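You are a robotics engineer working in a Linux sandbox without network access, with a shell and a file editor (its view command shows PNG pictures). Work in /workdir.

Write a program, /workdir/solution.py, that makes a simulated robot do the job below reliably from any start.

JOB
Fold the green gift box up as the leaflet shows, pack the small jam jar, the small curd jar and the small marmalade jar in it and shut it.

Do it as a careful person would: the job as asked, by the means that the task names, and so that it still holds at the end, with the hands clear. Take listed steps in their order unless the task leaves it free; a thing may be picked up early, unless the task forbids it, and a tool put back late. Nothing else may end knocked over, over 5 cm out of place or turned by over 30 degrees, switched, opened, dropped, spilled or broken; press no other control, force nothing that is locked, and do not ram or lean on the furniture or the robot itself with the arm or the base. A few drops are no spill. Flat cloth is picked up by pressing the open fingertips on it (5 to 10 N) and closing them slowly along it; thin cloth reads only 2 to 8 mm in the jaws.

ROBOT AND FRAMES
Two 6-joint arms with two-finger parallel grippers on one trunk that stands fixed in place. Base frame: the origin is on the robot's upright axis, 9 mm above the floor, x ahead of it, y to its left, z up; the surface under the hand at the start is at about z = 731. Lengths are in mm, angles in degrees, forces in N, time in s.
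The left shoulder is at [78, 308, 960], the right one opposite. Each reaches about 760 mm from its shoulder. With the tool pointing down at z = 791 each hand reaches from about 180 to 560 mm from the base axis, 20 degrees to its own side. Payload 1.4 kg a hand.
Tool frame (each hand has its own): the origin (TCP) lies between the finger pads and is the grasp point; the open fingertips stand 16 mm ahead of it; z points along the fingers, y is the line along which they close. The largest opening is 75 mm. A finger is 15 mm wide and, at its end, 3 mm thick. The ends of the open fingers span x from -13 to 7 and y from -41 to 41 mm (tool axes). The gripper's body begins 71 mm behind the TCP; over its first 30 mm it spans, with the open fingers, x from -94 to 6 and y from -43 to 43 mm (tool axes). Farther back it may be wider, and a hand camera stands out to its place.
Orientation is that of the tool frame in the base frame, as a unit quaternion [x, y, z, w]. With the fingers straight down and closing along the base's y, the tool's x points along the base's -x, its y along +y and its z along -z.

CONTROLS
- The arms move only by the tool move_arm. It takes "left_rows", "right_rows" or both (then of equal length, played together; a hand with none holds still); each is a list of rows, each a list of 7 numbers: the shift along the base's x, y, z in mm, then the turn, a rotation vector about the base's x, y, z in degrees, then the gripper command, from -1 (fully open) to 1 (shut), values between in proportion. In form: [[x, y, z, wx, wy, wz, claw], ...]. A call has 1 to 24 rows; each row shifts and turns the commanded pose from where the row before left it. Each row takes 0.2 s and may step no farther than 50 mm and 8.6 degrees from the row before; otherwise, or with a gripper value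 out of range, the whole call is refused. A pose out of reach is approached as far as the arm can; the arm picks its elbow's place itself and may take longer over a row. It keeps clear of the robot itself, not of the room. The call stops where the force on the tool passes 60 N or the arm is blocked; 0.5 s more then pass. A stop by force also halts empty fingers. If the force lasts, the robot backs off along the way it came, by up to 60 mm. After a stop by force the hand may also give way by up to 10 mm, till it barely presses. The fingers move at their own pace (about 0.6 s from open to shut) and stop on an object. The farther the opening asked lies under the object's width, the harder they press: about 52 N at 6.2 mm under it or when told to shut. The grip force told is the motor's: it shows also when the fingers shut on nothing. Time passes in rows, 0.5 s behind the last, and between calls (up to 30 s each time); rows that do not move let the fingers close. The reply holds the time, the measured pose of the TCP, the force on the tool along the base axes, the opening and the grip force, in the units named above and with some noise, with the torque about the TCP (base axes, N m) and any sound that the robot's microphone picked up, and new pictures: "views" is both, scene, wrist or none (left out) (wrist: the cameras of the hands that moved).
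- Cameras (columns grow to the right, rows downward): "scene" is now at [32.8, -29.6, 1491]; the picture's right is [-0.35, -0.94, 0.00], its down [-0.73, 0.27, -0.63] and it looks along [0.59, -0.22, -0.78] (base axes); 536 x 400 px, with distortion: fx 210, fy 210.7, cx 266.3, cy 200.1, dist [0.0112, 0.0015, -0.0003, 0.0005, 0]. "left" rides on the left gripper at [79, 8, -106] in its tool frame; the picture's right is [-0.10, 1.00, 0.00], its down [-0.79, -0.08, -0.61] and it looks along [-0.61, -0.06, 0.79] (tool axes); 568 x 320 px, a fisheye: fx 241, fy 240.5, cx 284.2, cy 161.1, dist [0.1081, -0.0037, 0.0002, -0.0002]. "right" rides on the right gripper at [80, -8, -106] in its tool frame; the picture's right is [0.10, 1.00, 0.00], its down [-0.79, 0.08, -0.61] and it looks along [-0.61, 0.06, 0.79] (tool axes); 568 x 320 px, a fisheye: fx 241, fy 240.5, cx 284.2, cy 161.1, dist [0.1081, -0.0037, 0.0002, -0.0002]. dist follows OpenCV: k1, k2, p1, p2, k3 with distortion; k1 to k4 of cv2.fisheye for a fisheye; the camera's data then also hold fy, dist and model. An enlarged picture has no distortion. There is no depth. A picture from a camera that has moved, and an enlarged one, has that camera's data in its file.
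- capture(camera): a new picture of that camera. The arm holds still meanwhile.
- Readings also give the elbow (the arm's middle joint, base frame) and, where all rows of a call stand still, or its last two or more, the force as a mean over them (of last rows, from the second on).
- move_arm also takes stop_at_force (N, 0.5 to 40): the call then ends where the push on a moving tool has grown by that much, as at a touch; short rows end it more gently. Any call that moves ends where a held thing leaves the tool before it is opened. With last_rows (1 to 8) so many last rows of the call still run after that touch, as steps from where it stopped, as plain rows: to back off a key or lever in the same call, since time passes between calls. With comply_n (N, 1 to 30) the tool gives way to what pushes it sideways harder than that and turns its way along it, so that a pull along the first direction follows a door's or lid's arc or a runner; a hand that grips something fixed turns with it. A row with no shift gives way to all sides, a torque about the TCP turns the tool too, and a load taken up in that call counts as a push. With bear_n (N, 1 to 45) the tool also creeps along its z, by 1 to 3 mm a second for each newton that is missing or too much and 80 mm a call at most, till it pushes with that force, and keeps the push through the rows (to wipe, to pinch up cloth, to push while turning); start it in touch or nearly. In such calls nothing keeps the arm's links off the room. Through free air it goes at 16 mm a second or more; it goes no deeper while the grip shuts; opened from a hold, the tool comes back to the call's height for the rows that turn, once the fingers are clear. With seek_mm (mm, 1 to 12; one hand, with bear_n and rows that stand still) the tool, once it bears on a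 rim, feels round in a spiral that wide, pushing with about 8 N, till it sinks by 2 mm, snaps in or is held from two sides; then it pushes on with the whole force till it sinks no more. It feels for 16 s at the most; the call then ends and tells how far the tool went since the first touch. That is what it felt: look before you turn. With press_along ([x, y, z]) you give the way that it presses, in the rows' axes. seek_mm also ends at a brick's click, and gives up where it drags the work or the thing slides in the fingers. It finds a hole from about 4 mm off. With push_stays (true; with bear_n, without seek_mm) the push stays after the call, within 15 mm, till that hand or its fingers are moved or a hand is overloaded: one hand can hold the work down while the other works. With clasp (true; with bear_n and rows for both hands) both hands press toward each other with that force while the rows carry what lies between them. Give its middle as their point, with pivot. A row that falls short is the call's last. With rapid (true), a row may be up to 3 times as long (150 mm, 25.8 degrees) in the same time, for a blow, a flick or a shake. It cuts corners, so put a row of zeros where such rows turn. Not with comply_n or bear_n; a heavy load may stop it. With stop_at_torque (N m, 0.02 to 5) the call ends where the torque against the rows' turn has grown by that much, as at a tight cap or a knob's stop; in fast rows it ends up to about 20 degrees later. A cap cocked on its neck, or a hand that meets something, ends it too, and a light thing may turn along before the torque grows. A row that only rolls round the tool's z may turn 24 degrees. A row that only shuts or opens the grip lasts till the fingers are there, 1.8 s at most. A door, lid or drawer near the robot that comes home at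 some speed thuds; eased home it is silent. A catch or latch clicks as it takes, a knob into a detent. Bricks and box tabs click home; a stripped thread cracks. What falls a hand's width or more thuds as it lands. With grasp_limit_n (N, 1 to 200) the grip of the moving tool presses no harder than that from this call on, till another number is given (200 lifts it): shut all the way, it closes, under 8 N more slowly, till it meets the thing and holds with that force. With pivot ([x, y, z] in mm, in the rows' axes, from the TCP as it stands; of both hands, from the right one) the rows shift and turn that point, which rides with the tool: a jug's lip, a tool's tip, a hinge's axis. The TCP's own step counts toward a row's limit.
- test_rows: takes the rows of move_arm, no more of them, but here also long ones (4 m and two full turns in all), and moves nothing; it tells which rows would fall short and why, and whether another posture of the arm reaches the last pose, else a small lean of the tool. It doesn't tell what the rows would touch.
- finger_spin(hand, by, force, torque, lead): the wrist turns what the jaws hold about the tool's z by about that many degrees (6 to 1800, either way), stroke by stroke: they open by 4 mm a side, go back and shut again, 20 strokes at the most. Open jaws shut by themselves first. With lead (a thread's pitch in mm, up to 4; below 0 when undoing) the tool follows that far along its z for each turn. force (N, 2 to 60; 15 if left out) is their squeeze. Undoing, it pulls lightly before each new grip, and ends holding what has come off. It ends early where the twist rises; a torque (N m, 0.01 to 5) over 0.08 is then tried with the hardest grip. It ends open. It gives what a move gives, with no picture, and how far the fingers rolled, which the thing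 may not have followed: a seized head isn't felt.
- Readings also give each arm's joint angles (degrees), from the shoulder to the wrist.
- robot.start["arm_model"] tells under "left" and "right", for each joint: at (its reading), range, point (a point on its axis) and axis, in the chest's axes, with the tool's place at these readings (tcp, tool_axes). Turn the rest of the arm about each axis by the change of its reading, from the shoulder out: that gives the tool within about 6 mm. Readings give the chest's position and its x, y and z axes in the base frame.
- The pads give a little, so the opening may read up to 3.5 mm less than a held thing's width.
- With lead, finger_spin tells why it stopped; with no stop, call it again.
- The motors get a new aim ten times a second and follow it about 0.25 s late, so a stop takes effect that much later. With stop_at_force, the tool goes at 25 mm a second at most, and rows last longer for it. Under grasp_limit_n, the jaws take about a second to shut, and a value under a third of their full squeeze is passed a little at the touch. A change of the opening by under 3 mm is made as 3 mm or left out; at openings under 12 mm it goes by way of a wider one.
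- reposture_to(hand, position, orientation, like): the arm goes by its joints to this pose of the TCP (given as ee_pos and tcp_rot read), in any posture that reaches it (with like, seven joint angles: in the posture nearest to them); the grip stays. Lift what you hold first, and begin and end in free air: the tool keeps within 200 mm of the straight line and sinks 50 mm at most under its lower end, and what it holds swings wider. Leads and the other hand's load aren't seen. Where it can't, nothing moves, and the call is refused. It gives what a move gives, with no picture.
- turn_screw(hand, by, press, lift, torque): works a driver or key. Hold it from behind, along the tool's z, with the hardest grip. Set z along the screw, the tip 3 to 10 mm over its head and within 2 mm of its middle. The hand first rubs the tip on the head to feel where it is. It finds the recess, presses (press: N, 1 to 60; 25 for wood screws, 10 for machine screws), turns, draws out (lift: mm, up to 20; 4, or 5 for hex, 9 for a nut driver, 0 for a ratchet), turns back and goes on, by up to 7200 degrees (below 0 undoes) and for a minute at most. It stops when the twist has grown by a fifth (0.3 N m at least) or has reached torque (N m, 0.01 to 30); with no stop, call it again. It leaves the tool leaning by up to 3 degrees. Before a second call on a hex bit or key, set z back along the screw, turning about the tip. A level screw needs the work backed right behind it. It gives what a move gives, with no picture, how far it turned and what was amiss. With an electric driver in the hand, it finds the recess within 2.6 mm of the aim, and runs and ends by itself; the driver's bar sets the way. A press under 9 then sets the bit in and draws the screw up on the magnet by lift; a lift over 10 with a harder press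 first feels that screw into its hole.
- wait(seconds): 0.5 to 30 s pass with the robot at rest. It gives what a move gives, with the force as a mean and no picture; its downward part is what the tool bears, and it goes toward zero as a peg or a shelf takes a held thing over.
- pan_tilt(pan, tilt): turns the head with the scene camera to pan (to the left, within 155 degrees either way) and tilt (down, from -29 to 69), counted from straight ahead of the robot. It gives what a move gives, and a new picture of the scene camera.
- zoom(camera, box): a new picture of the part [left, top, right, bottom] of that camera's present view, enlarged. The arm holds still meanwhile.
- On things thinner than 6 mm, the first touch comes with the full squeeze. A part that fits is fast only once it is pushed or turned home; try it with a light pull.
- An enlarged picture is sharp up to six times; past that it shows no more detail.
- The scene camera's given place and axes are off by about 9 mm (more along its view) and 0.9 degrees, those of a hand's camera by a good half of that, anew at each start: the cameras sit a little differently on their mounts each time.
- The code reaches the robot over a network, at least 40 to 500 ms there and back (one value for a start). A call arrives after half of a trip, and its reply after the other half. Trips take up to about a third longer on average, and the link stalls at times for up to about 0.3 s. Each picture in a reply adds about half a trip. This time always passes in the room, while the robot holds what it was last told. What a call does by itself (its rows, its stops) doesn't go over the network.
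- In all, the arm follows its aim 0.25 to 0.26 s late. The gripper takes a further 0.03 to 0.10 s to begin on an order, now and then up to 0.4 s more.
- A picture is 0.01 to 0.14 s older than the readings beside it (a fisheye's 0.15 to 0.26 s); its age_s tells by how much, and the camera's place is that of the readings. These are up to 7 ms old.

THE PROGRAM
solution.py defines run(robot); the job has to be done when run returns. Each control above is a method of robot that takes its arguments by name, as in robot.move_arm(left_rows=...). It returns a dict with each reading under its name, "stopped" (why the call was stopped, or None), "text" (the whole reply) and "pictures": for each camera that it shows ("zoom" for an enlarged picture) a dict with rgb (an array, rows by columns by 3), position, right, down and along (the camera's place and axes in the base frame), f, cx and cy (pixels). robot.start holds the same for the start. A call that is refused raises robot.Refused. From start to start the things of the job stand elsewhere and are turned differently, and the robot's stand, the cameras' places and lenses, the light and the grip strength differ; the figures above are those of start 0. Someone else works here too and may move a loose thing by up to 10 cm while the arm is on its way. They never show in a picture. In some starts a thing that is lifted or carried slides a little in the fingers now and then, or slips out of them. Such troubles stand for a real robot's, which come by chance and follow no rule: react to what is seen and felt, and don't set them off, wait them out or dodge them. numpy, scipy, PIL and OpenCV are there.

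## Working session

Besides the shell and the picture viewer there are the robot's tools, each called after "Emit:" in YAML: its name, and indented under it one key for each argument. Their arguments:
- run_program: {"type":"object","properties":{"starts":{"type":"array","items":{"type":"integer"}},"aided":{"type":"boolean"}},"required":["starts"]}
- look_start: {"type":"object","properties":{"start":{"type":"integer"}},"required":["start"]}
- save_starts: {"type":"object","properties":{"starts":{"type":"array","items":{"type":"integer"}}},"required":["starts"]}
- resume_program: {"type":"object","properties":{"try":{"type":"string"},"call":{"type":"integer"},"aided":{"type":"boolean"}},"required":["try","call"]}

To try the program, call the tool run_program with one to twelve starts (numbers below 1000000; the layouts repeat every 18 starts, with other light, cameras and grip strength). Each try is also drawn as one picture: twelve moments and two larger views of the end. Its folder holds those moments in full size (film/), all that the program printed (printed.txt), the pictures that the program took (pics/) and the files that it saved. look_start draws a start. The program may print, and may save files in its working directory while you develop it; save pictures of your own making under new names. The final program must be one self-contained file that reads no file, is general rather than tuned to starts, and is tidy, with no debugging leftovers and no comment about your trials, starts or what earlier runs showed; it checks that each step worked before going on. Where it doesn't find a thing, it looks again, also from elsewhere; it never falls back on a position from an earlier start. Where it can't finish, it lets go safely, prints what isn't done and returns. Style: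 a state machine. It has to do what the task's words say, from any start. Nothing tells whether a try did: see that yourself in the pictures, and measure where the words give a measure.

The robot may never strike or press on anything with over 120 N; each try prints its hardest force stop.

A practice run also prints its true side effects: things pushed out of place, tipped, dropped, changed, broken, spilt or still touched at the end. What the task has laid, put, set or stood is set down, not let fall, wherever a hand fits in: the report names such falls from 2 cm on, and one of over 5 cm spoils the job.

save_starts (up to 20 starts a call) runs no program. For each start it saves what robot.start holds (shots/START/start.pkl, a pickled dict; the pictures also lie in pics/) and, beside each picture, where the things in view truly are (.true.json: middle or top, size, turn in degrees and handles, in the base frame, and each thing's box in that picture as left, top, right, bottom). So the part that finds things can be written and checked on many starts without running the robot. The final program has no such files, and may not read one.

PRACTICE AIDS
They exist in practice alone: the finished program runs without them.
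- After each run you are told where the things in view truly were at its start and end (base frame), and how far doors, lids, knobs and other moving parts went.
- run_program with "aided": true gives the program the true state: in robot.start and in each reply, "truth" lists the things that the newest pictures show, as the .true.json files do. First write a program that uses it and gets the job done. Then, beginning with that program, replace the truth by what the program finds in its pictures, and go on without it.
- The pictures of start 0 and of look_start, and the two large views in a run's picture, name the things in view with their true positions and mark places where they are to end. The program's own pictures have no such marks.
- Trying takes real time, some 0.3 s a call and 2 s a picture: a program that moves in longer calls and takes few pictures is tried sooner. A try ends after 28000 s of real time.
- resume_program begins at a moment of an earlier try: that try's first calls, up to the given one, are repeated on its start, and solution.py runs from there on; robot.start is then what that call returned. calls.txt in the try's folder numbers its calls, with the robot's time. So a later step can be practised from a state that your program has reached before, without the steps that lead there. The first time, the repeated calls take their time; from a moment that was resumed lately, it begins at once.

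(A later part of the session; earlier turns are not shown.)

```bash
cd /workdir && cat src/e_rig.py src/f_hands.py
```

```text
# ---------------------------------------------------------------- where things truly are

class Estimate:
    """Kalman filter over the box's place, each arm's errors and the head camera's error."""

    BOX = slice(0, 4)  # x, y, table height, heading
    PART = {"left": slice(4, 22), "right": slice(22, 40), "scene": slice(40, 46)}
    # joint offsets, sag of three joints, fingertip shift, shoulder shift, shoulder turn
    ARM_SPREAD = [1, 1, 1, 3, 3, 3] + [0.7] * 3 + [1.2] * 3 + [7] * 3 + [0.6] * 3
    SLACK = vec(0.8, 0.8, 0.5, 0.15, 0.15, 0.15)  # the part of a camera's error that isn't modelled

    def __init__(self):
        self.values = np.r_[0, 0, TABLE_GUESS, np.zeros(43)]
        self.covariance = np.diag(vec(0, 0, 12, 0, *self.ARM_SPREAD * 2, 6, 6, 8, 0.6, 0.6, 0.6) ** 2)

    def box(self, values=None):
        x, y, z, angle = (self.values if values is None else values)[self.BOX]
        return frame((x, y, z), turn(angle * Z))

    def box_may_have_moved(self, shift, angle):
        self.covariance[self.BOX, self.BOX] += np.diag(vec(shift, shift, 0, angle) ** 2)

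    def true_pose(self, part, read, values=None):
        """The true pose of a hand, or of the head camera, that is read as given."""
        e = (self.values if values is None else values)[self.PART[part]]
        if part == "scene":
            return nudged(read, e)
        q = joints_for(part, read)
        if q is None:
            return read
        links = link_frames(part, q)
        hand = (links[5][:3, 3] + links[6][:3, 3]) / 2
        across = links[0][:3, 0]
        levers = [(hand - links[joint][:3, 3]) @ across / 400 for joint in (1, 2, 3)]
        q = q + e[:6] + vec(0, *(e[6:9] * levers), 0, 0)
        return frame(e[12:15]) @ about(SHOULDER[part], e[15:18]) @ link_frames(part, q)[-1] @ frame(e[9:12])

    def reading_for(self, hand, pose):
        """The reading at which the hand truly has the pose."""
        read = pose
        for _ in range(3):
            read = nudged(read, difference(pose, self.true_pose(hand, read)))
        return read

    def updated(self, view_of, fit):
        """The estimate after a picture, that picture's camera in the box frame, and its fit.

        view_of(values) gives that camera, fit(camera, its covariance) fits it to the picture.
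        """
        camera = view_of(self.values)
        jacobian = np.column_stack([difference(view_of(self.values + 0.01 * step), camera) / 0.01
                                    for step in np.eye(len(self.values))])
        prior = jacobian @ self.covariance @ jacobian.T + np.diag(self.SLACK ** 2)
        found = fit(camera, prior)
        gain = self.covariance @ jacobian.T @ np.linalg.inv(prior)
        covariance = self.covariance - gain @ (prior - found.covariance[:6, :6]) @ gain.T
        after = Estimate()
        after.values, after.covariance = self.values + gain @ found.change[:6], (covariance + covariance.T) / 2
        return after, nudged(camera, found.change), found


# ---------------------------------------------------------------- the robot

MOST_ROWS = 24
PICTURE_AGE = 0.4  # seconds after which a hand's camera shows where the hand has come to rest
LOAD_LEFT = 0.15  # the share of its push that an arm keeps when its aim is reset to its reading


class Goal(NamedTuple):
    """A pose of the fingertips in the box frame, an opening, and what to exert there (N, N m)."""
    pose: np.ndarray
    opening: float = None
    push: np.ndarray = np.zeros(3)
    twist: np.ndarray = np.zeros(3)


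def as_goal(goal):
    return goal if isinstance(goal, Goal) else Goal(goal)


class Rig:
    """The robot, moved and watched in the frame of the box."""

    def __init__(self, robot):
        self.robot = robot
        self.reply = robot.start
        self.estimate = Estimate()
        self.folds = dict.fromkeys(PANELS, 0.0)
        self.aim = {hand: self.reading(hand) for hand in HANDS}
        self.opening = {hand: self.width(hand) for hand in HANDS}
        self.goal = dict.fromkeys(HANDS)
        self.wanted = {hand: joints_for(hand, self.aim[hand]) for hand in HANDS}
        self.lead = {hand: np.zeros(6) for hand in HANDS}
        self.trim = {hand: np.zeros(6) for hand in HANDS}
        pictures = robot.start["pictures"]
        self.gains = {camera: white_balance(Picture(data)) for camera, data in pictures.items()}
        pictures = {camera: Picture(data, self.gains[camera]) for camera, data in pictures.items()}
        self.card = card_greenness(pictures.values())
        self.overview = pictures["scene"]
        self.nominal_mount = {hand: inverse(self.reading(hand)) @ pictures[hand].pose for hand in HANDS}
        self.mount = {hand: calibrate_mount(pictures[hand], self.nominal_mount[hand], self.width(hand))[0]
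                      for hand in HANDS}

    def call(self, control, **arguments):
        try:
            reply = getattr(self.robot, control)(**arguments)
        except self.robot.Refused as refusal:
            raise Trouble(f"{control} was refused: {refusal}") from refusal
        if "left_ee_pos" in reply:
            self.reply = reply
        return reply

    # -- what the arms feel

    def reading(self, hand):
        axes = Rotation.from_quat(self.reply[f"{hand}_tcp_rot"]).as_matrix()
        return frame(self.reply[f"{hand}_ee_pos"], axes) @ TIP

    def width(self, hand):
        return self.reply[f"{hand}_grip_width"]

    @property
    def box(self):
        return self.estimate.box()

    def pose_at(self, hand, read):
        """The hand's true pose in the box frame at a reading."""
        return inverse(self.box) @ nudged(self.estimate.true_pose(hand, read), self.trim[hand])

    def pose(self, hand):
        return self.pose_at(hand, self.reading(hand))

    def lag(self, hand):
        """From the fingertips to their goal."""
        return self.goal[hand].pose[:3, 3] - self.pose(hand)[:3, 3]

    # -- moving

    def joints(self, hand, pose):
        """The joint readings at which the hand truly has the pose, leant a little where the arm needs it."""
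        pose = nudged(self.box @ pose, -self.trim[hand])
        across = unit(np.cross(pose[:3, 3] - SHOULDER[hand], Z))
        for lean, axis in itertools.product(sorted(range(-12, 13, 2), key=abs), (across, 0.75 * Z)):
            q = joints_for(hand, self.estimate.reading_for(hand, about(pose[:3, 3], lean * axis) @ pose))
            if q is not None and np.all((LOWEST < q) & (q < HIGHEST)) and q[2] > FOREARM_BEND + 18:
                return q
        raise Trouble(f"the {hand} hand can't reach its place")

    def aim_for(self, hand, goal):
        """What to command so that the soft joints, led by their friction, meet the goal."""
        q = self.joints(hand, goal.pose)
        step, self.wanted[hand] = q - self.wanted[hand], q
        self.lead[hand] += np.minimum(abs(step), 1) * (np.sign(step) * FRICTION - self.lead[hand])
        levers, axes = tip_levers(hand, q) @ self.box[:3, :3]
        return link_frames(hand, q + self.lead[hand] + (levers @ goal.push + axes @ goal.twist) / STIFFNESS)[-1]

    def move(self, paths, speed=150.0, rest=0, **options):
        """Moves hands together, each through its list of goals or poses; with None it waits a turn.

        rest is a number of still rows at the end; options go to move_arm.
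        """
        tracks = {hand: [(self.aim[hand], self.opening[hand])] for hand in paths}
        for goals in itertools.zip_longest(*paths.values()):
            legs, count = {}, 1
            for hand, goal in zip(paths, goals):
                aim, opening = before = tracks[hand][-1]
                if goal is not None:
                    goal = self.goal[hand] = as_goal(goal)
                    aim, opening = self.aim_for(hand, goal), opening if goal.opening is None else goal.opening
                legs[hand] = (*before, aim, opening)
                change = difference(aim, before[0])
                count = max(count, math.ceil(np.linalg.norm(change[:3]) / (0.2 * speed)),
                            math.ceil(np.linalg.norm(change[3:]) / min(7.0, speed / 10)))
            for hand, (a, was, b, now) in legs.items():
                tracks[hand] += [(between(a, b, t), was + (now - was) * t) for t in np.arange(1, count + 1) / count]
        steps = [dict(zip(paths, step)) for step in zip(*[track[1:] + track[-1:] * rest for track in tracks.values()])]
        while steps:
            steps = self.play(steps, options)

    def play(self, steps, options):
        """Sends the first of the steps, each an aim and an opening for some hands, and returns those still to be made.

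        A stop resets the aims of both arms, so that a hand which was pressing has to take up its push again.
        """
        rows = {f"{hand}_rows": [] for hand in steps[0]}
        for step in steps[:MOST_ROWS]:
            for hand, (aim, self.opening[hand]) in step.items():
                before = self.aim[hand] @ inverse(TIP)
                change = difference(aim @ inverse(TIP), before)
                change /= max(1, np.linalg.norm(change[:3]) / 49, np.linalg.norm(change[3:]) / 8.5)
                claw = np.clip(1 - 2 * self.opening[hand] / FULL_OPENING, -1, 1)
                rows[f"{hand}_rows"].append(np.round([*change, claw], 4).tolist())
                self.aim[hand] = nudged(before, change) @ TIP
        reply = self.call("move_arm", **rows, **options)
        if not reply["stopped"] and "out of reach" not in reply["text"]:
            return steps[MOST_ROWS:]
        lost_touch = re.search(r"row (\d+).*left the tool", reply["stopped"] or "")
        count = max(1, int(lost_touch[1]) - 1) if lost_touch else 1
        idle = {hand: (self.aim[hand], self.opening[hand]) for hand in HANDS if hand not in steps[0]}
        for hand, (aim, _) in (idle | steps[count - 1]).items():
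            self.aim[hand] = between(self.reading(hand), aim, LOAD_LEFT if lost_touch else 0)
        require(lost_touch, f"a move was stopped: {reply['stopped'] or 'out of reach'}")
        if any(self.goal[hand] and self.goal[hand].push.any() for hand in idle):
            return [idle | step for step in 3 * [steps[count - 1]] + steps[count:]]
        return steps[count:]

    def go(self, hand, *goals, **options):
        self.move({hand: goals}, **options)

    def travel(self, goals, **options):
        """Takes hands through free air to their goals, turning each joint evenly and without sinking."""
        paths = {}
        for hand, goal in goals.items():
            ends = self.pose(hand), as_goal(goal).pose
            postures = np.linspace(joints_for(hand, self.reading(hand)), self.joints(hand, ends[1]), 5)[1:-1]
            poses = [self.pose_at(hand, link_frames(hand, q)[-1]) for q in postures]
            lowest = min(end[2, 3] for end in ends)
            paths[hand] = [up(pose, max(0, lowest - pose[2, 3])) for pose in poses] + [goal]
        self.move(paths, speed=200, **options)
        for hand in goals:
            self.arrive(hand)

    def arrive(self, hand):
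        """Where a hand comes to rest in free air tells how far the robot's aim has drifted from the one kept here."""
        drift = difference(self.reading(hand), link_frames(hand, self.wanted[hand])[-1])
        size = np.linalg.norm(drift[:3])
        self.aim[hand] = nudged(self.aim[hand], drift * np.interp(size, (2, 8), (0.25, 0.9)))
        require(size < 30, f"something is in the {hand} arm's way")

    def settle(self, *hands, tolerance=1.2):
        """Brings hands that are in free air closer to their goals."""
        for _ in range(4):
            off = [hand for hand in hands if np.linalg.norm(self.lag(hand)) > tolerance]
            if not off:
                return
            for hand in off:
                self.wanted[hand] = self.joints(hand, self.goal[hand].pose)
                self.lead[hand] += np.clip(self.wanted[hand] - joints_for(hand, self.reading(hand)), -1.5, 1.5)
            self.move({hand: [self.goal[hand]] for hand in off})

    # -- looking

    def picture(self, camera, control="capture", **arguments):
        if control != "pan_tilt":
            arguments["camera"] = camera
        if camera in HANDS:
            time.sleep(PICTURE_AGE)
        pictures = self.call(control, **arguments)["pictures"]
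        return Picture(pictures["zoom" if control == "zoom" else camera], self.gains[camera], self.card)

    def close_up(self, points):
        """The head camera's enlarged picture of points in the base frame."""
        whole = self.overview
        pixels = whole.project(carry(inverse(self.head_camera(whole)), points))
        corners = np.clip([pixels.min(0) - 8, pixels.max(0) + 8], 0, (whole.width, whole.height))
        return self.picture("scene", "zoom", box=corners.astype(int).ravel().tolist())

    def head_camera(self, picture):
        return self.estimate.true_pose("scene", picture.pose)

    def view(self, camera):
        """A new picture, and its camera's true pose."""
        picture = self.picture(camera)
        if camera == "scene":
            return picture, self.head_camera(picture)
        return picture, self.box @ self.pose(camera) @ self.mount[camera]

    def expect_box(self, shift, angle, place=None):
        """The box now stands at place, or where it stood, give or take shift and angle."""
        if place is not None:
            self.estimate.values[[0, 1, 3]] = *place[:2, 3], heading(place)
        self.estimate.box_may_have_moved(shift, angle)

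    def look(self, camera, *free, doubt=5.0, otherwise=()):
        """Looks at the box and corrects its place, the camera's pose and the free folds.

        otherwise lists other folds that the box may have instead of the believed ones.
        """
        if camera == "scene":
            picture = self.close_up(carry(self.box, np.concatenate(box_outlines(self.folds))))
            read, mount = picture.pose, np.eye(4)
        else:
            picture = self.picture(camera)
            read, mount = picture.pose @ inverse(self.nominal_mount[camera]), self.mount[camera]
        doubts = {name: 2.0 for name, angle in self.folds.items() if angle} | dict.fromkeys(free, doubt)

        def view_of(values):
            return inverse(self.estimate.box(values)) @ self.estimate.true_pose(camera, read, values) @ mount

        def trial(folds):
            def fit(pose, prior):
                whole = np.diag(np.r_[np.zeros(6), list(doubts.values())] ** 2)
                whole[:6, :6] = prior
                return fit_box(picture, pose, folds, list(doubts), whole)
            return (*self.estimate.updated(view_of, fit), folds)

        def merit(result):
            _, pose, found, folds = result
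            fitted = folds | {name: folds[name] + change for name, change in zip(doubts, found.change[6:])}
            return found.share - stray_green(picture, pose, fitted) + 0.02 * (folds == self.folds)

        shapes = [self.folds | other for other in ({}, *otherwise)]
        trials = list(map(trial, shapes))
        if max(found.share for _, _, found, _ in trials) < 0.7:
            self.expect_box(10, 5)
            trials += map(trial, shapes)
        estimate, pose, found, folds = max(trials, key=merit)
        if found.share < 0.5:
            raise Trouble("the box doesn't look as it should")
        self.estimate, self.folds = estimate, folds
        for name, change in zip(doubts, found.change[6:]):
            self.folds[name] += change
        if camera in HANDS:
            self.trim[camera] = difference(self.box @ pose @ inverse(mount), estimate.true_pose(camera, read))
        return found

    def glance(self, hand, *free, place=None):
        """Reads folds with a hand that is bent by its load. Returns the box's rough place, which isn't kept."""
        kept = copy.deepcopy((self.estimate, self.trim))
        self.expect_box(6, 2, place)
        try:
            self.look(hand, *free, doubt=8)
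            return self.box
        finally:
            self.estimate, self.trim = kept


# ---------------------------------------------------------------- what the steps share
# Poses are written for the right hand and mirrored for the left.

def sided(hand, goal):
    if hand == "right":
        return goal
    if isinstance(goal, Goal):
        return Goal(sided(hand, goal.pose), goal.opening, goal.push * (-1, 1, 1), goal.twist * (1, -1, -1))
    return np.diag([-1.0, 1, 1, 1]) @ goal @ np.diag([1.0, -1, 1, 1])


def outward(hand, tip):
    """The heading from the hand's shoulder to a point of the base frame, and the distance."""
    x, y = tip[:2] - SHOULDER[hand][:2]
    return math.degrees(math.atan2(y, x)), math.hypot(x, y)


def leaning(hand, tip, lean, roll=0):
    """A pose in the base frame that leans toward the shoulder or, below 0, away from the trunk."""
    toe, _ = outward(hand, tip)
    return hand_pose(tip, toe + roll, -lean * vec(cos(toe), sin(toe)) if lean > 0 else (-lean, 0))


def comfort(hand, pose):
    """How far the arm stays from the ends of its joints, from the trunk and from its own shoulder."""
    return min(joint_margin(hand, pose), trunk_gap(pose) - 15, outward(hand, backed(pose, 350)[:3, 3])[1] - 190)


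def waypoint(rig, hand, tip):
    """A comfortable pose with the fingertips at a point of the box frame."""
    tip = carry(rig.box, tip)
    poses = [leaning(hand, tip, lean) for lean in sorted(range(-25, 66, 5), key=lambda lean: abs(lean - 8))]
    return inverse(rig.box) @ max(poses, key=lambda pose: min(comfort(hand, pose), 18))


def aside(rig, hand, x=250, y=440, toe=-45):
    """Where a hand waits, out of the head camera's view of the table."""
    side = 1 if hand == "left" else -1
    return inverse(rig.box) @ hand_pose((x, y * side, rig.box[2, 3] + 240), toe * side)


def beside(hand):
    """Where a hand waits over its end of the box."""
    return sided(hand, hand_pose((190, -15, 140), 90, (22, -18)))


def press(rig, hand, pose, force):
    """Holds the box down with shut fingers."""
    rig.go(hand, Goal(backed(up(pose, 14), 70), 0), up(pose, 14))
    rig.look(hand)
    rig.go(hand, Goal(pose, push=-2 * Z), speed=30)
    require(abs(rig.lag(hand)[2]) < 8, f"the {hand} hand didn't land on the box")
    rig.go(hand, Goal(pose, push=-force * Z), speed=100)
    rig.expect_box(4, 1)


def lift_off(rig, hand, height):
    pose = rig.pose(hand)
    rig.go(hand, pose, up(pose, 20), speed=60)
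    rig.go(hand, up(pose, height))
    rig.arrive(hand)
    rig.expect_box(3, 1)


def let_go(rig, hand):
    pose = rig.pose(hand)
    rig.go(hand, pose, Goal(pose, 30), rest=1)
    rig.go(hand, backed(pose, 45), up(backed(pose, 45), 50))


def require_card(rig, hand):
    require(0.3 < rig.width(hand) < 9, f"the {hand} hand has missed the card")


def require_fold(rig, name, low, high):
    require(low < rig.folds[name] < high, f"the {name} panel stands at {rig.folds[name]:.0f} degrees")


def wings_inside(rig):
    return rig.folds["lid"] > 12 and all(80 < rig.folds[f"{hand} wing"] < 110 for hand in HANDS)


def search_box(rig, camera, shapes):
    """Takes the hands aside, and finds where the box stands and which of the shapes (sets of folds) it has."""
    rig.travel({hand: aside(rig, hand) for hand in HANDS})
    view, flat = rig.view(camera), max(map(abs, rig.folds.values())) < 40
    sightings = [(*find_box(*view, folds, rig.box, *((500, 180) if flat else (200, 87))), folds) for folds in shapes]
    score, place, folds = max(sightings, key=lambda sighting: sighting[0])
    require(score > 0, "the box isn't in view")
    rig.folds = dict(folds)
    rig.expect_box(10, 4, place)
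    unsure = [name for name in PANELS if np.ptp([shape[name] for shape in shapes]) > 10]
    rig.look(camera, *unsure, doubt=8, otherwise=[shape for shape in shapes if shape != folds])
```

```bash
cd /workdir && cat dev/mk.sh dev/lg.sh dev/sm.sh dev/tr.sh dev/c.sh; ls dev; dev/lg.sh 146_start59 LEFT_ROLL 60
```

```text
#!/bin/bash
# mk.sh "args of develop"  |  mk.sh final
cd /workdir
if [ "$1" = final ]; then cat src/[a-k]_*.py > solution.py; else cat src/[a-k]_*.py dev/h.py $2 > solution.py; echo "def run(robot): develop(robot,$1)" >> solution.py; [ -n "$3" ] && cat $3 >> solution.py; fi; python3 -m py_compile solution.py
#!/bin/bash
# lg.sh RUN FROMSTATE [n]
d=$(ls -d /workdir/runs/$1* | head -1); sed -n "/STATE.* $2 /,\$p" $d/log.txt | grep -v ' m release' | sed -E 's/\[ +/[/g; s/ +/ /g' | cut -c1-200 | head -${3:-60}
#!/bin/bash
# sm.sh RUN [v]
for d in /workdir/runs/$1*; do echo "== $(basename $d)"; if [ -n "$2" ]; then grep -E '^(STATE|!!|END|  !)|LOST' $d/log.txt; else grep -E '^(!!|END|  !)|LOST' $d/log.txt | grep -v 'heard: click'; fi | sed -E 's/ +/ /g; s/Trying to //' | cut -c1-170; done
#!/bin/bash
grep -E ' m |^ +>|!' /workdir/runs/$1*/log.txt | sed -E 's/ +/ /g; s/\[ /[/g; s/ (rbe|lfe|lbe|rfe|ro|lo|rt|lt|ri|li)=[89][0-9]//g' | awk '/!/{print; next} / m /{m=$0; next} {print m " ||" $0}' | sed -E 's/ > [0-9]+//; s/ m [a-z_]+//' | cut -c1-${2:-150}
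#!/bin/bash
sed -E 's/ +/ /g; s/\[ /[/g; s/ (rbe|lfe|lbe|rfe|ro|lo|rt|lt|ri|li|front|back)=(8[0-9]|9[0-9])( |$)/\3/g;s/ (rbe|lfe|lbe|rfe|ro|lo|rt|lt|ri|li|front|back)=(8[0-9]|9[0-9])( |$)/\3/g' | grep -v release | cut -c1-${1:-170}
base.py
body.pkl
c.sh
cal.pkl
cal1.py
cal2.py
chk.py
d_see_old.py
dry.py
e1.py
e10.py
e11.py
e12.py
e13.py
e14.py
e15.py
e16.py
e17.py
e18.py
e19.py
e2.py
e20.py
e21.py
e22.py
e23.py
e24.py
e25.py
e26.py
e27.py
e28.py
e29.py
e3.py
e30.py
e31.py
e32.py
e33.py
e34.py
e35.py
e36.py
e37.py
e38.py
e39.py
e4.py
e40.py
e41.py
e42.py
e43.py
e44.py
e45.py
e46.py
e47.py
e48.py
e49.py
e5.py
e50.py
e51.py
e52.py
e53.py
e54.py
e55.py
e56.py
e57.py
e6.py
e7.py
e8.py
e9.py
ed.py
fing.py
fing2.py
geo0.py
gr.py
h.py
jp.py
jr.py
kid.py
lay.py
layouts.pkl
lg.sh
ll.py
ll.sh
lv.py
mk.sh
montage.py
off.py
ops.py
ops_old.py
ortho.npy
ortho.py
outl.py
peek.py
probe_an.py
probe_an2.py
probe_an3.py
pv.py
rng.py
ro.sh
sag.py
sag2.py
sil.py
sm.sh
split.py
split2.py
t1.py
t2.py
t_find.py
top.py
top2.py
top3.py
tr.sh
x1.py
x2.py
x3.py
xj.py
STATE 377 LEFT_ROLL box 422 -5 -90 li=2 rfe=90 lt=5 front=85 rt=3 rbe=88 ro=36 lo=36 lfe=90 lbe=82
 378 m finish_side R[189 -15 155] lag[1 0 0] F[0 0 1] w30.5
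 379 m pull_back_upright R[89 15 104] lag[1 1 0] F[0 0 0] w30.5
 380 look pull_back_upright r #85 269/330 err[-2.8 4.9] -1.2 front=85/85 back=67/68 rbe=88/88
 381 m pull_back_upright R[91 37 38] lag[0 -1 1] F[0 0 0] w30.5
 382 m pull_back_upright R[90 39 38] lag[1 -3 0] F[0 0 0] w2.2
 383 m pull_back_upright R[86 16 22] lag[-5 7 6] F[0 -1 -15] w2.2
 384 m pull_back_upright R[92 23 32] lag[-2 2 0] F[-1 1 -4] w2.2
 385 m let_go R[92 22 33] lag[-1 0 -1] F[0 1 -1] w30.2
 386 m let_go R[93 3 123] lag[-1 -2 -2] F[0 0 1] w30.2
 387 look pull_back_upright r #86 304/394 err[-4. 3.1] -1.3 front=85/84 back=82/85 rbe=88/88
 388 m roll_side L[-242 -6 129] lag[0 1 0] F[1 0 0] w45.1
 389 m roll_side L[-191 -9 35] lag[1 2 0] F[2 2 0] w39.2
 390 m pinch_front R[45 -55 81] lag[0 -1 3] F[0 0 0] w36.1
 391 look pinch_front r #87 159/202 err[-4. 4.] -1.3 front=84/84 lo=33/13
 392 m pinch_front R[46 -56 39] lag[-1 -1 0] F[-1 0 -2] w36.1
 393 m pinch_front R[45 -56 38] lag[0 -1 1] F[0 0 -1] w2.5
 394 m hold_front R[49 -62 34] lag[-4 8 5] F[1 1 -12] w2.5
 395 look roll_side l #88 182/206 err[1.2 4.1] -0.3 front=86/88 back=83/84 lo=13/14 lt=5/5 li=2/2
!! Trying to roll the left side wall in: the left outer panel stands at 13 degrees.
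STATE 403 RECOVER box 414 -3 -93 li=2 rfe=90 lt=5 rt=3 front=85 rbe=88 ro=36 lo=14 lid=-37
 404 m search_box L[-429 -190 241] lag[0 0 -1] F[0 0 1] w53.2 R[451 -137 241] lag[-1 -2 -1] F[0 0 1] w16.5
 406 look search_box s #90 498/543 err[-0.8 3.9] -0.5 back=82 lo=15/14 lt=3/5 li=2/2
STATE 406 TURN box 414 -3 -93 li=2 rt=3 lt=5 ro=36 rfe=90 lfe=90 lo=14
STATE 406 SIDES box 414 -3 -93 li=2 rt=3 lt=5 ro=36 rfe=90 lfe=90 lo=14
 407 m raise_side L[-251 -20 100] lag[2 -5 -1] F[2 1 -1] w0.0
 408 m raise_side L[-249 -28 25] lag[0 3 -1] F[2 1 -1] w0.0
 409 m pinch_front R[43 -56 84] lag[2 0 0] F[0 0 -1] w37.0
 410 look pinch_front r #95 207/227 err[-3.6 4.5] -0.4 front=85/85
 411 m pinch_front R[44 -58 38] lag[1 1 1] F[0 0 -1] w37.0
 412 m pinch_front R[44 -58 37] lag[1 1 2] F[0 0 0] w2.5
 413 m raise_side R[47 -68 65] lag[-2 4 3] F[0 0 1] w2.5
 414 m raise_side L[-207 -28 9] lag[-1 3 0] F[0 0 0] w0.0
 415 m raise_side R[49 -70 33] lag[-4 12 6] F[0 0 -13] w2.5
 416 m raise_side L[-94 -11 109] lag[-2 5 3] F[0 0 1] w0.0
 417 m raise_side L[-191 -8 52] lag[0 2 1] F[0 0 0] w0.0
 418 look raise_side l #96 181/198 err[1.7 4.8] -0.7 lo=40/39 lt=4/5 li=2/2
 419 m raise_side L[-188 -17 137] lag[-2 2 3] F[-1 -1 2] w0.0
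 420 m raise_sides R[48 -57 34] lag[-3 7 6] F[0 0 -12] w2.5
 421 m let_go R[44 -54 39] lag[5 -3 -6] F[-1 0 -3] w30.5
 422 m let_go R[63 -51 125] lag[1 -4 0] F[0 0 2] w30.5
STATE 422 LEFT_ROLL box 405 -3 -92 li=2 rfe=90 lt=5 front=85 rbe=88 rt=3 ro=35 lo=39 lfe=90
 423 m finish_side R[189 -15 154] lag[1 0 1] F[0 0 1] w30.5
 424 m pull_back_upright R[93 9 101] lag[-1 -1 -2] F[0 0 -1] w30.5
 425 look pull_back_upright r #98 302/337 err[-2. 3.8] -1.1 front=84/85 back=77/78 rbe=88/88
 426 m pull_back_upright R[91 31 36] lag[0 -2 -1] F[0 0 -1] w30.5
 427 m pull_back_upright R[91 31 36] lag[0 -1 -1] F[0 0 -1] w2.2
 428 m pull_back_upright R[85 15 23] lag[-4 7 4] F[0 0 -16] w2.2
 429 m pull_back_upright R[92 21 33] lag[-2 4 -2] F[-1 2 -5] w2.2
 430 m let_go R[93 20 34] lag[-1 1 -1] F[0 0 0] w30.2
 431 m let_go R[89 0 128] lag[3 2 -4] F[0 1 -1] w30.2
 432 look pull_back_upright r #99 293/406 err[-4.7 3.2] -1.0 front=85/84 back=82/85 rbe=87/87
 433 m roll_side L[-243 -6 128] lag[1 1 0] F[0 0 0] w45.4
 434 m roll_side L[-187 -7 33] lag[-4 0 2] F[-4 -3 1] w39.5
 435 m pinch_front R[44 -56 83] lag[1 -1 1] F[-1 0 -1] w36.1
 436 look pinch_front r #100 168/222 err[-4.7 3.4] -1.1 front=84/84 lo=37/14
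 437 m pinch_front R[43 -57 39] lag[2 0 0] F[-1 0 -1] w36.1
 438 m pinch_front R[42 -56 39] lag[3 -1 0] F[-1 0 -1] w2.5
 439 m hold_front R[46 -63 36] lag[-1 9 3] F[1 1 -13] w2.5
 440 look roll_side l #101 171/195 err[1.7 3.5] -1.1 front=88/88 back=83/83 lo=13/14 lt=6/5 li=3/2
```

```bash
cd /workdir && cat dev/h.py; for d in runs/14[036]_start*; do echo "$(basename $d): $(grep -m1 'STATE.* LEFT_ROLL' $d/log.txt | sed -E 's/ +/ /g' | cut -c1-150) || $(sed -n '/STATE.* LEFT_ROLL/,$p' $d/log.txt | grep -m1 'look roll_side' | sed -E 's/.*\] +[-0-9.]+//')"; done
```

```text
import pickle, copy, os, sys, builtins, traceback, time
np.set_printoptions(precision=1,suppress=True,linewidth=200)
LOG=open('log.txt','w')
def log(*a): builtins.print(*a,file=LOG,flush=True)
def print(*a):
    log('!!',*a);builtins.print(*a)
    if sys.exc_info()[0] not in (None,Trouble): log('!! EXC',traceback.format_exc()[-900:])
def tname(n): return n.replace('green gift box','').strip().replace('wall top','top').replace(' wall','').replace('lid wing','wing').replace('tuck ','')
SHORT=lambda n:''.join(w[0] for w in n.split()) if ' ' in n else n
TRACE={}
class Dev(Rig):
    def __init__(s,robot):
        s.n=0;s.T={};s.fresh={};Rig.__init__(s,robot);s.take(robot.start)
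    def take(s,r):
        if r.get('truth'): s.fresh={tname(t['name']):t for t in r['truth']};s.T.update(s.fresh)
    def call(s,control,**a):
        s.n+=1;r=Rig.call(s,control,**a);s.take(r)
        odd=[l for l in r['text'].split('\n') if not l.startswith(('time_s','left_','right_','chest','head','left joints','right joints')) and control=='move_arm' and 'so far' not in l]
        odd+=[l for l in r['text'].split('\n') if any(w in l for w in ('click','sound','heard','thud')) and l not in odd]
        if odd or r.get('stopped'): log('  !',s.n,' | '.join(odd)[:160] or r.get('stopped'))
        return r
    def tr(s,cam='left'):
        s.call('capture',camera=cam);log('      >',s.n,s.state())
    def force(s,h):
        q=joints_for(h,s.reading(h));return np.linalg.lstsq(tip_levers(h,q)[0]@s.box[:3,:3]/STIFFNESS[:,None],joints_for(h,s.aim[h])-q,rcond=None)[0]
    def who(s):
        f=sys._getframe(2)
        while f.f_code.co_name in('go','move','travel','settle','work'): f=f.f_back
        return f.f_code.co_name
    def move(s,paths,**a):
        try: Rig.move(s,paths,**a)
        finally: log(f'   {s.n} m {s.who()}',*[f"{h[0].upper()}{s.pose(h)[:3,3].round().astype(int)} lag{s.lag(h).round().astype(int)} F{s.force(h).round().astype(int)} w{s.width(h):.1f}" for h in paths if s.goal[h]])
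        if s.who() in TRACE: s.tr(TRACE[s.who()])
    def state(s):
        b=s.T.get('')
        return '' if not b else f"box {b['centre'][0]:.0f} {b['centre'][1]:.0f} {b['yaw']:.0f}"+(f" t{b['tilt']} " if b.get('tilt') else ' ')+' '.join(f"{SHORT(k)}={t['now']:.0f}" for k,t in s.fresh.items() if abs(t.get('now',0))>1.5)
    def look(s,camera,*free,**a):
        k=len(LOOKS);who=s.who()
        try: f=Rig.look(s,camera,*free,**a)
        except Trouble: log(f'  {s.n} LOST {who} #{k}',[L['out'][2:4] for L in LOOKS[k:]],s.state());raise
        b=s.T.get('');e=f"err{s.box[:2,3]-b['centre'][:2]} {wrap(heading(s.box)-b['yaw']):.1f}" if b else f'{s.box[:2,3].round()} {heading(s.box):.0f}'
        log(f'  {s.n} look {who} {camera[0]} #{k} {f.fitting}/{f.sought} {e}',*[f"{SHORT(k)}={s.folds[k]:.0f}"+(f"/{s.fresh[k]['now']:.0f}" if k in s.fresh else '') for k in s.folds if k in free or k in s.fresh and abs(s.fresh[k].get('now',0)-s.folds[k])>7])
        return f
LOOKS=[];_fit_box=fit_box
def fit_box(picture,camera,folds,free,prior):
    out=_fit_box(picture,camera,folds,free,prior)
    if not hasattr(picture,'small'): picture.small={**picture.__dict__,'rgb':np.clip(picture.rgb,0,255).astype(np.uint8)}
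    LOOKS.append(dict(pic=picture.small,camera=camera,folds=dict(folds),free=list(free),prior=prior,out=tuple(out)));return out
def pack(job):
    d={k:v for k,v in job.rig.__dict__.items() if k not in('robot','reply')}
    d['estimate']=dict(d['estimate'].__dict__);d['overview']={**d['overview'].__dict__,'rgb':None};d['goal']={h:g and tuple(g) for h,g in d['goal'].items()}
    return copy.deepcopy((d,job.table and job.table.__dict__,job.plan and tuple(job.plan),job.filled))
def obj(C,d): o=C.__new__(C);o.__dict__.update(d);return o
def unpack(robot,S):
    d,t,p,f=S;r=obj(Dev,d);r.estimate=obj(Estimate,d['estimate']);r.overview=obj(Picture,d['overview']);r.goal={h:g and Goal(*g) for h,g in d['goal'].items()}
    r.robot=robot;r.reply=robot.start;job=Job(r);job.table=obj(Table,t);job.plan=Plan(*p);job.filled=set(f);return job
def develop(robot,resume=None,until=None,most=99,at=None):
    if resume:
        name,S=pickle.load(open(f'/workdir/runs/{resume[0]}/states.pkl','rb'))[resume[1]];job,state=unpack(robot,S),State[at or name];job.done|=set(list(State)[:list(State).index(state)])
    else: job,state=Job(Dev(robot)),State.SURVEY
    states={};r=job.rig;t0=time.process_time();job.states=states
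    try:
        while state and sum(job.failures.values())<most:
            states[r.n]=state.name,pack(job);log('STATE',r.n,state.name,r.state(),*[f"{k[6:9]}{[round(x) for x in t['centre']]}{t['tilt'] or ''}" for k,t in r.T.items() if 'jar' in k and state.name in('CLEAR','PLACE','PACK','WINGS')])
            if state.name=='CLEAR': log('  plan',*[f'{p[:2,3]} {heading(p):.0f}' for p in job.plan],'table',round(np.linalg.norm(job.table.frame[:3,3])),round(heading(job.table.frame)),np.round(job.table.ends),np.round(job.table.leaflet or 0))
            if state.name==until: break
            state=job.step(state)
    except Exception: print(traceback.format_exc()[-600:])
    finally:
        pickle.dump(states,open('states.pkl','wb'));pickle.dump(LOOKS,open('looks.pkl','wb'));log('END',r.n,state,r.state(),f'cpu {time.process_time()-t0:.0f}')
    return job
140_start59: STATE 378 LEFT_ROLL box 419 -9 -89 li=2 rfe=89 front=85 lt=6 rt=2 ro=36 rbe=88 lo=36 lfe=89 back=68 ||  front=85 back=87/90 lo=28/28 lt=8/9 li=6/5
140_start75: STATE 299 LEFT_ROLL box 414 -1 -91 rfe=90 lt=2 front=85 rbe=89 rt=3 ro=36 lo=37 lfe=90 back=72 ||  front=85 back=85/87 lo=36/36 lt=2/2 li=1/1
140_start76:  || 
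140_start77: STATE 705 LEFT_ROLL box 422 4 -88 rfe=90 front=87 rbe=88 ro=36 lo=37 lfe=90 lbe=81 ||  front=86/87 back=90/93 lo=36/36 lt=1/1 li=1/1
140_start78: STATE 387 LEFT_ROLL box 426 2 -89 rfe=91 lt=2 front=86 rt=2 rbe=90 ro=37 lo=36 lfe=91 lbe=79 ||  front=87 back=91/93 lbe=80/88 lo=35/35 lt=2/2 li=1/1
140_start80: STATE 292 LEFT_ROLL box 426 8 -88 rfe=90 front=85 rbe=85 ro=36 lo=37 lfe=90 lbe=81 ||  front=85 back=85/86 lo=37/36 lt=1/1 li=1/1
140_start88: STATE 306 LEFT_ROLL box 406 2 -89 rfe=90 lt=3 front=85 rt=2 rbe=89 ro=36 lo=37 lfe=89 lbe=80 ||  front=85 back=85/87 lo=36/36 lt=3/3 li=1/1
140_start89: STATE 277 LEFT_ROLL box 416 6 -88 rfe=90 front=83 rbe=88 ro=36 lo=36 lfe=89 lbe=81 ||  front=84 back=84/86 lo=36/36 lt=3/2 li=-0/1
140_start91: STATE 312 LEFT_ROLL box 409 5 -90 rfe=91 lt=2 front=85 rt=4 rbe=88 ro=36 lo=37 lfe=90 lbe=84 ||  front=85 back=85/87 lo=36/37 lt=2/2 li=1/1
140_start93: STATE 303 LEFT_ROLL box 424 -4 -89 rfe=90 lt=3 front=85 rbe=89 ro=36 lo=36 lfe=90 lbe=82 ||  front=85 back=84/86 lo=36/36 lt=2/3 li=2/1
143_start100: STATE 317 LEFT_ROLL box 414 9 -90 rfe=90 front=88 rbe=90 ro=36 lo=37 lfe=91 lbe=83 ||  front=89/90 back=84/84 lo=36/36 lt=0/1 li=1/1
143_start101: STATE 357 LEFT_ROLL box 446 -5 -89 rfe=91 front=88 rbe=90 ro=36 lo=36 lfe=91 lbe=83 ||  front=89/89 back=84/84 lo=35/35 lt=2/1 li=-2/1
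143_start102: STATE 301 LEFT_ROLL box 417 4 -89 rfe=90 lt=3 front=86 rbe=89 ro=37 lo=37 lfe=90 lbe=81 ||  front=86/88 back=84/84 lo=32/14 lt=2/3 li=0/1
143_start59: STATE 396 LEFT_ROLL box 418 -4 -90 rfe=90 lt=5 front=85 rt=5 ri=2 rbe=89 ro=34 lo=36 lfe=89 lbe=79 ||  front=88/88 back=84/84 lo=30/14 lt=3/5 li=1/1
143_start76: STATE 345 LEFT_ROLL box 419 3 -88 rfe=90 front=89 rt=2 rbe=88 ro=36 lo=37 lfe=91 lbe=82 ||  front=92/90 back=83/83 lo=36/36 lt=2/1 li=-1/1
143_start91: STATE 291 LEFT_ROLL box 413 6 -90 rfe=90 lt=4 front=86 rt=4 rbe=88 ro=36 lo=36 lfe=90 lbe=85 ||  front=86/88 back=86/85 lo=37/35 lt=1/4 li=0/1
143_start94: STATE 316 LEFT_ROLL box 416 6 -89 rfe=90 front=84 rbe=87 ro=36 lo=36 lfe=89 lbe=82 ||  front=85/88 back=85/85 lo=36/34 lt=-1/1 li=-1/1
143_start95: STATE 723 LEFT_ROLL box 425 4 -86 rfe=90 lt=2 front=88 ro=36 rbe=80 lo=37 lfe=90 lbe=81 ||  front=89/90 back=78/79 lo=35/35 lt=1/1 li=-1/1
143_start96: STATE 317 LEFT_ROLL box 415 8 -89 rfe=90 front=85 rbe=87 ro=36 lo=37 lfe=90 lbe=82 ||  front=87/88 back=87/84 lo=38/35 lt=-1/1 li=-2/1
143_start97:  || 
143_start98: STATE 316 LEFT_ROLL box 415 0 -91 rfe=90 front=84 rt=2 rbe=88 ro=36 lo=37 lfe=90 lbe=81 ||  front=86/87 back=84/83 lo=34/33 lt=-0/1 li=-1/1
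143_start99: STATE 283 LEFT_ROLL box 415 1 -90 rfe=89 front=84 rt=2 rbe=87 ro=36 lo=36 lfe=89 lbe=81 ||  front=86/88 back=84/84 lo=31/13 lt=1/1 li=-0/1
146_start101: STATE 431 LEFT_ROLL box 435 -11 -89 rfe=91 front=88 rbe=90 ro=36 lo=36 lfe=91 lbe=83 ||  front=90/90 back=83/83 lo=36/35 lt=1/1 li=-2/1
146_start103: STATE 241 LEFT_ROLL box 393 5 -89 rfe=90 front=87 rbe=90 ro=36 lo=36 lfe=90 lbe=83 ||  front=88/89 back=87/86 lo=37/35 lt=-0/1 li=-1/1
146_start104: STATE 299 LEFT_ROLL box 415 11 -88 rfe=91 front=87 rbe=87 ro=36 lo=37 lfe=91 lbe=83 ||  front=90/89 back=85/85 lo=36/36 lt=2/1 li=-1/1
146_start59: STATE 377 LEFT_ROLL box 422 -5 -90 li=2 rfe=90 lt=5 front=85 rt=3 rbe=88 ro=36 lo=36 lfe=90 lbe=82 ||  front=86/88 back=83/84 lo=13/14 lt=5/5 li=2/2
146_start76: STATE 346 LEFT_ROLL box 418 2 -90 rfe=91 front=89 rt=2 rbe=91 ro=37 lo=37 lfe=90 lbe=83 ||  front=89/90 back=84/84 lo=37/36 lt=1/1 li=-2/1
146_start95: STATE 319 LEFT_ROLL box 423 0 -87 rfe=91 front=88 rbe=88 ro=37 lo=37 lfe=90 lbe=82 ||  front=88/90 back=84/83 lo=37/35 lt=-0/1 li=-2/1
146_start97: STATE 306 LEFT_ROLL box 430 24 -90 rfe=91 front=88 rbe=89 ro=37 lo=37 lfe=91 lbe=82 ||  front=88/90 back=84/84 lo=36/35 lt=1/1 li=-1/1
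146_start99: STATE 259 LEFT_ROLL box 407 -1 -90 rfe=90 lt=3 front=85 rt=5 rbe=88 ri=2 ro=36 lo=37 lfe=89 lbe=81 ||  front=85/87 back=84/84 lo=12/13 lt=4/3 li=2/1
```

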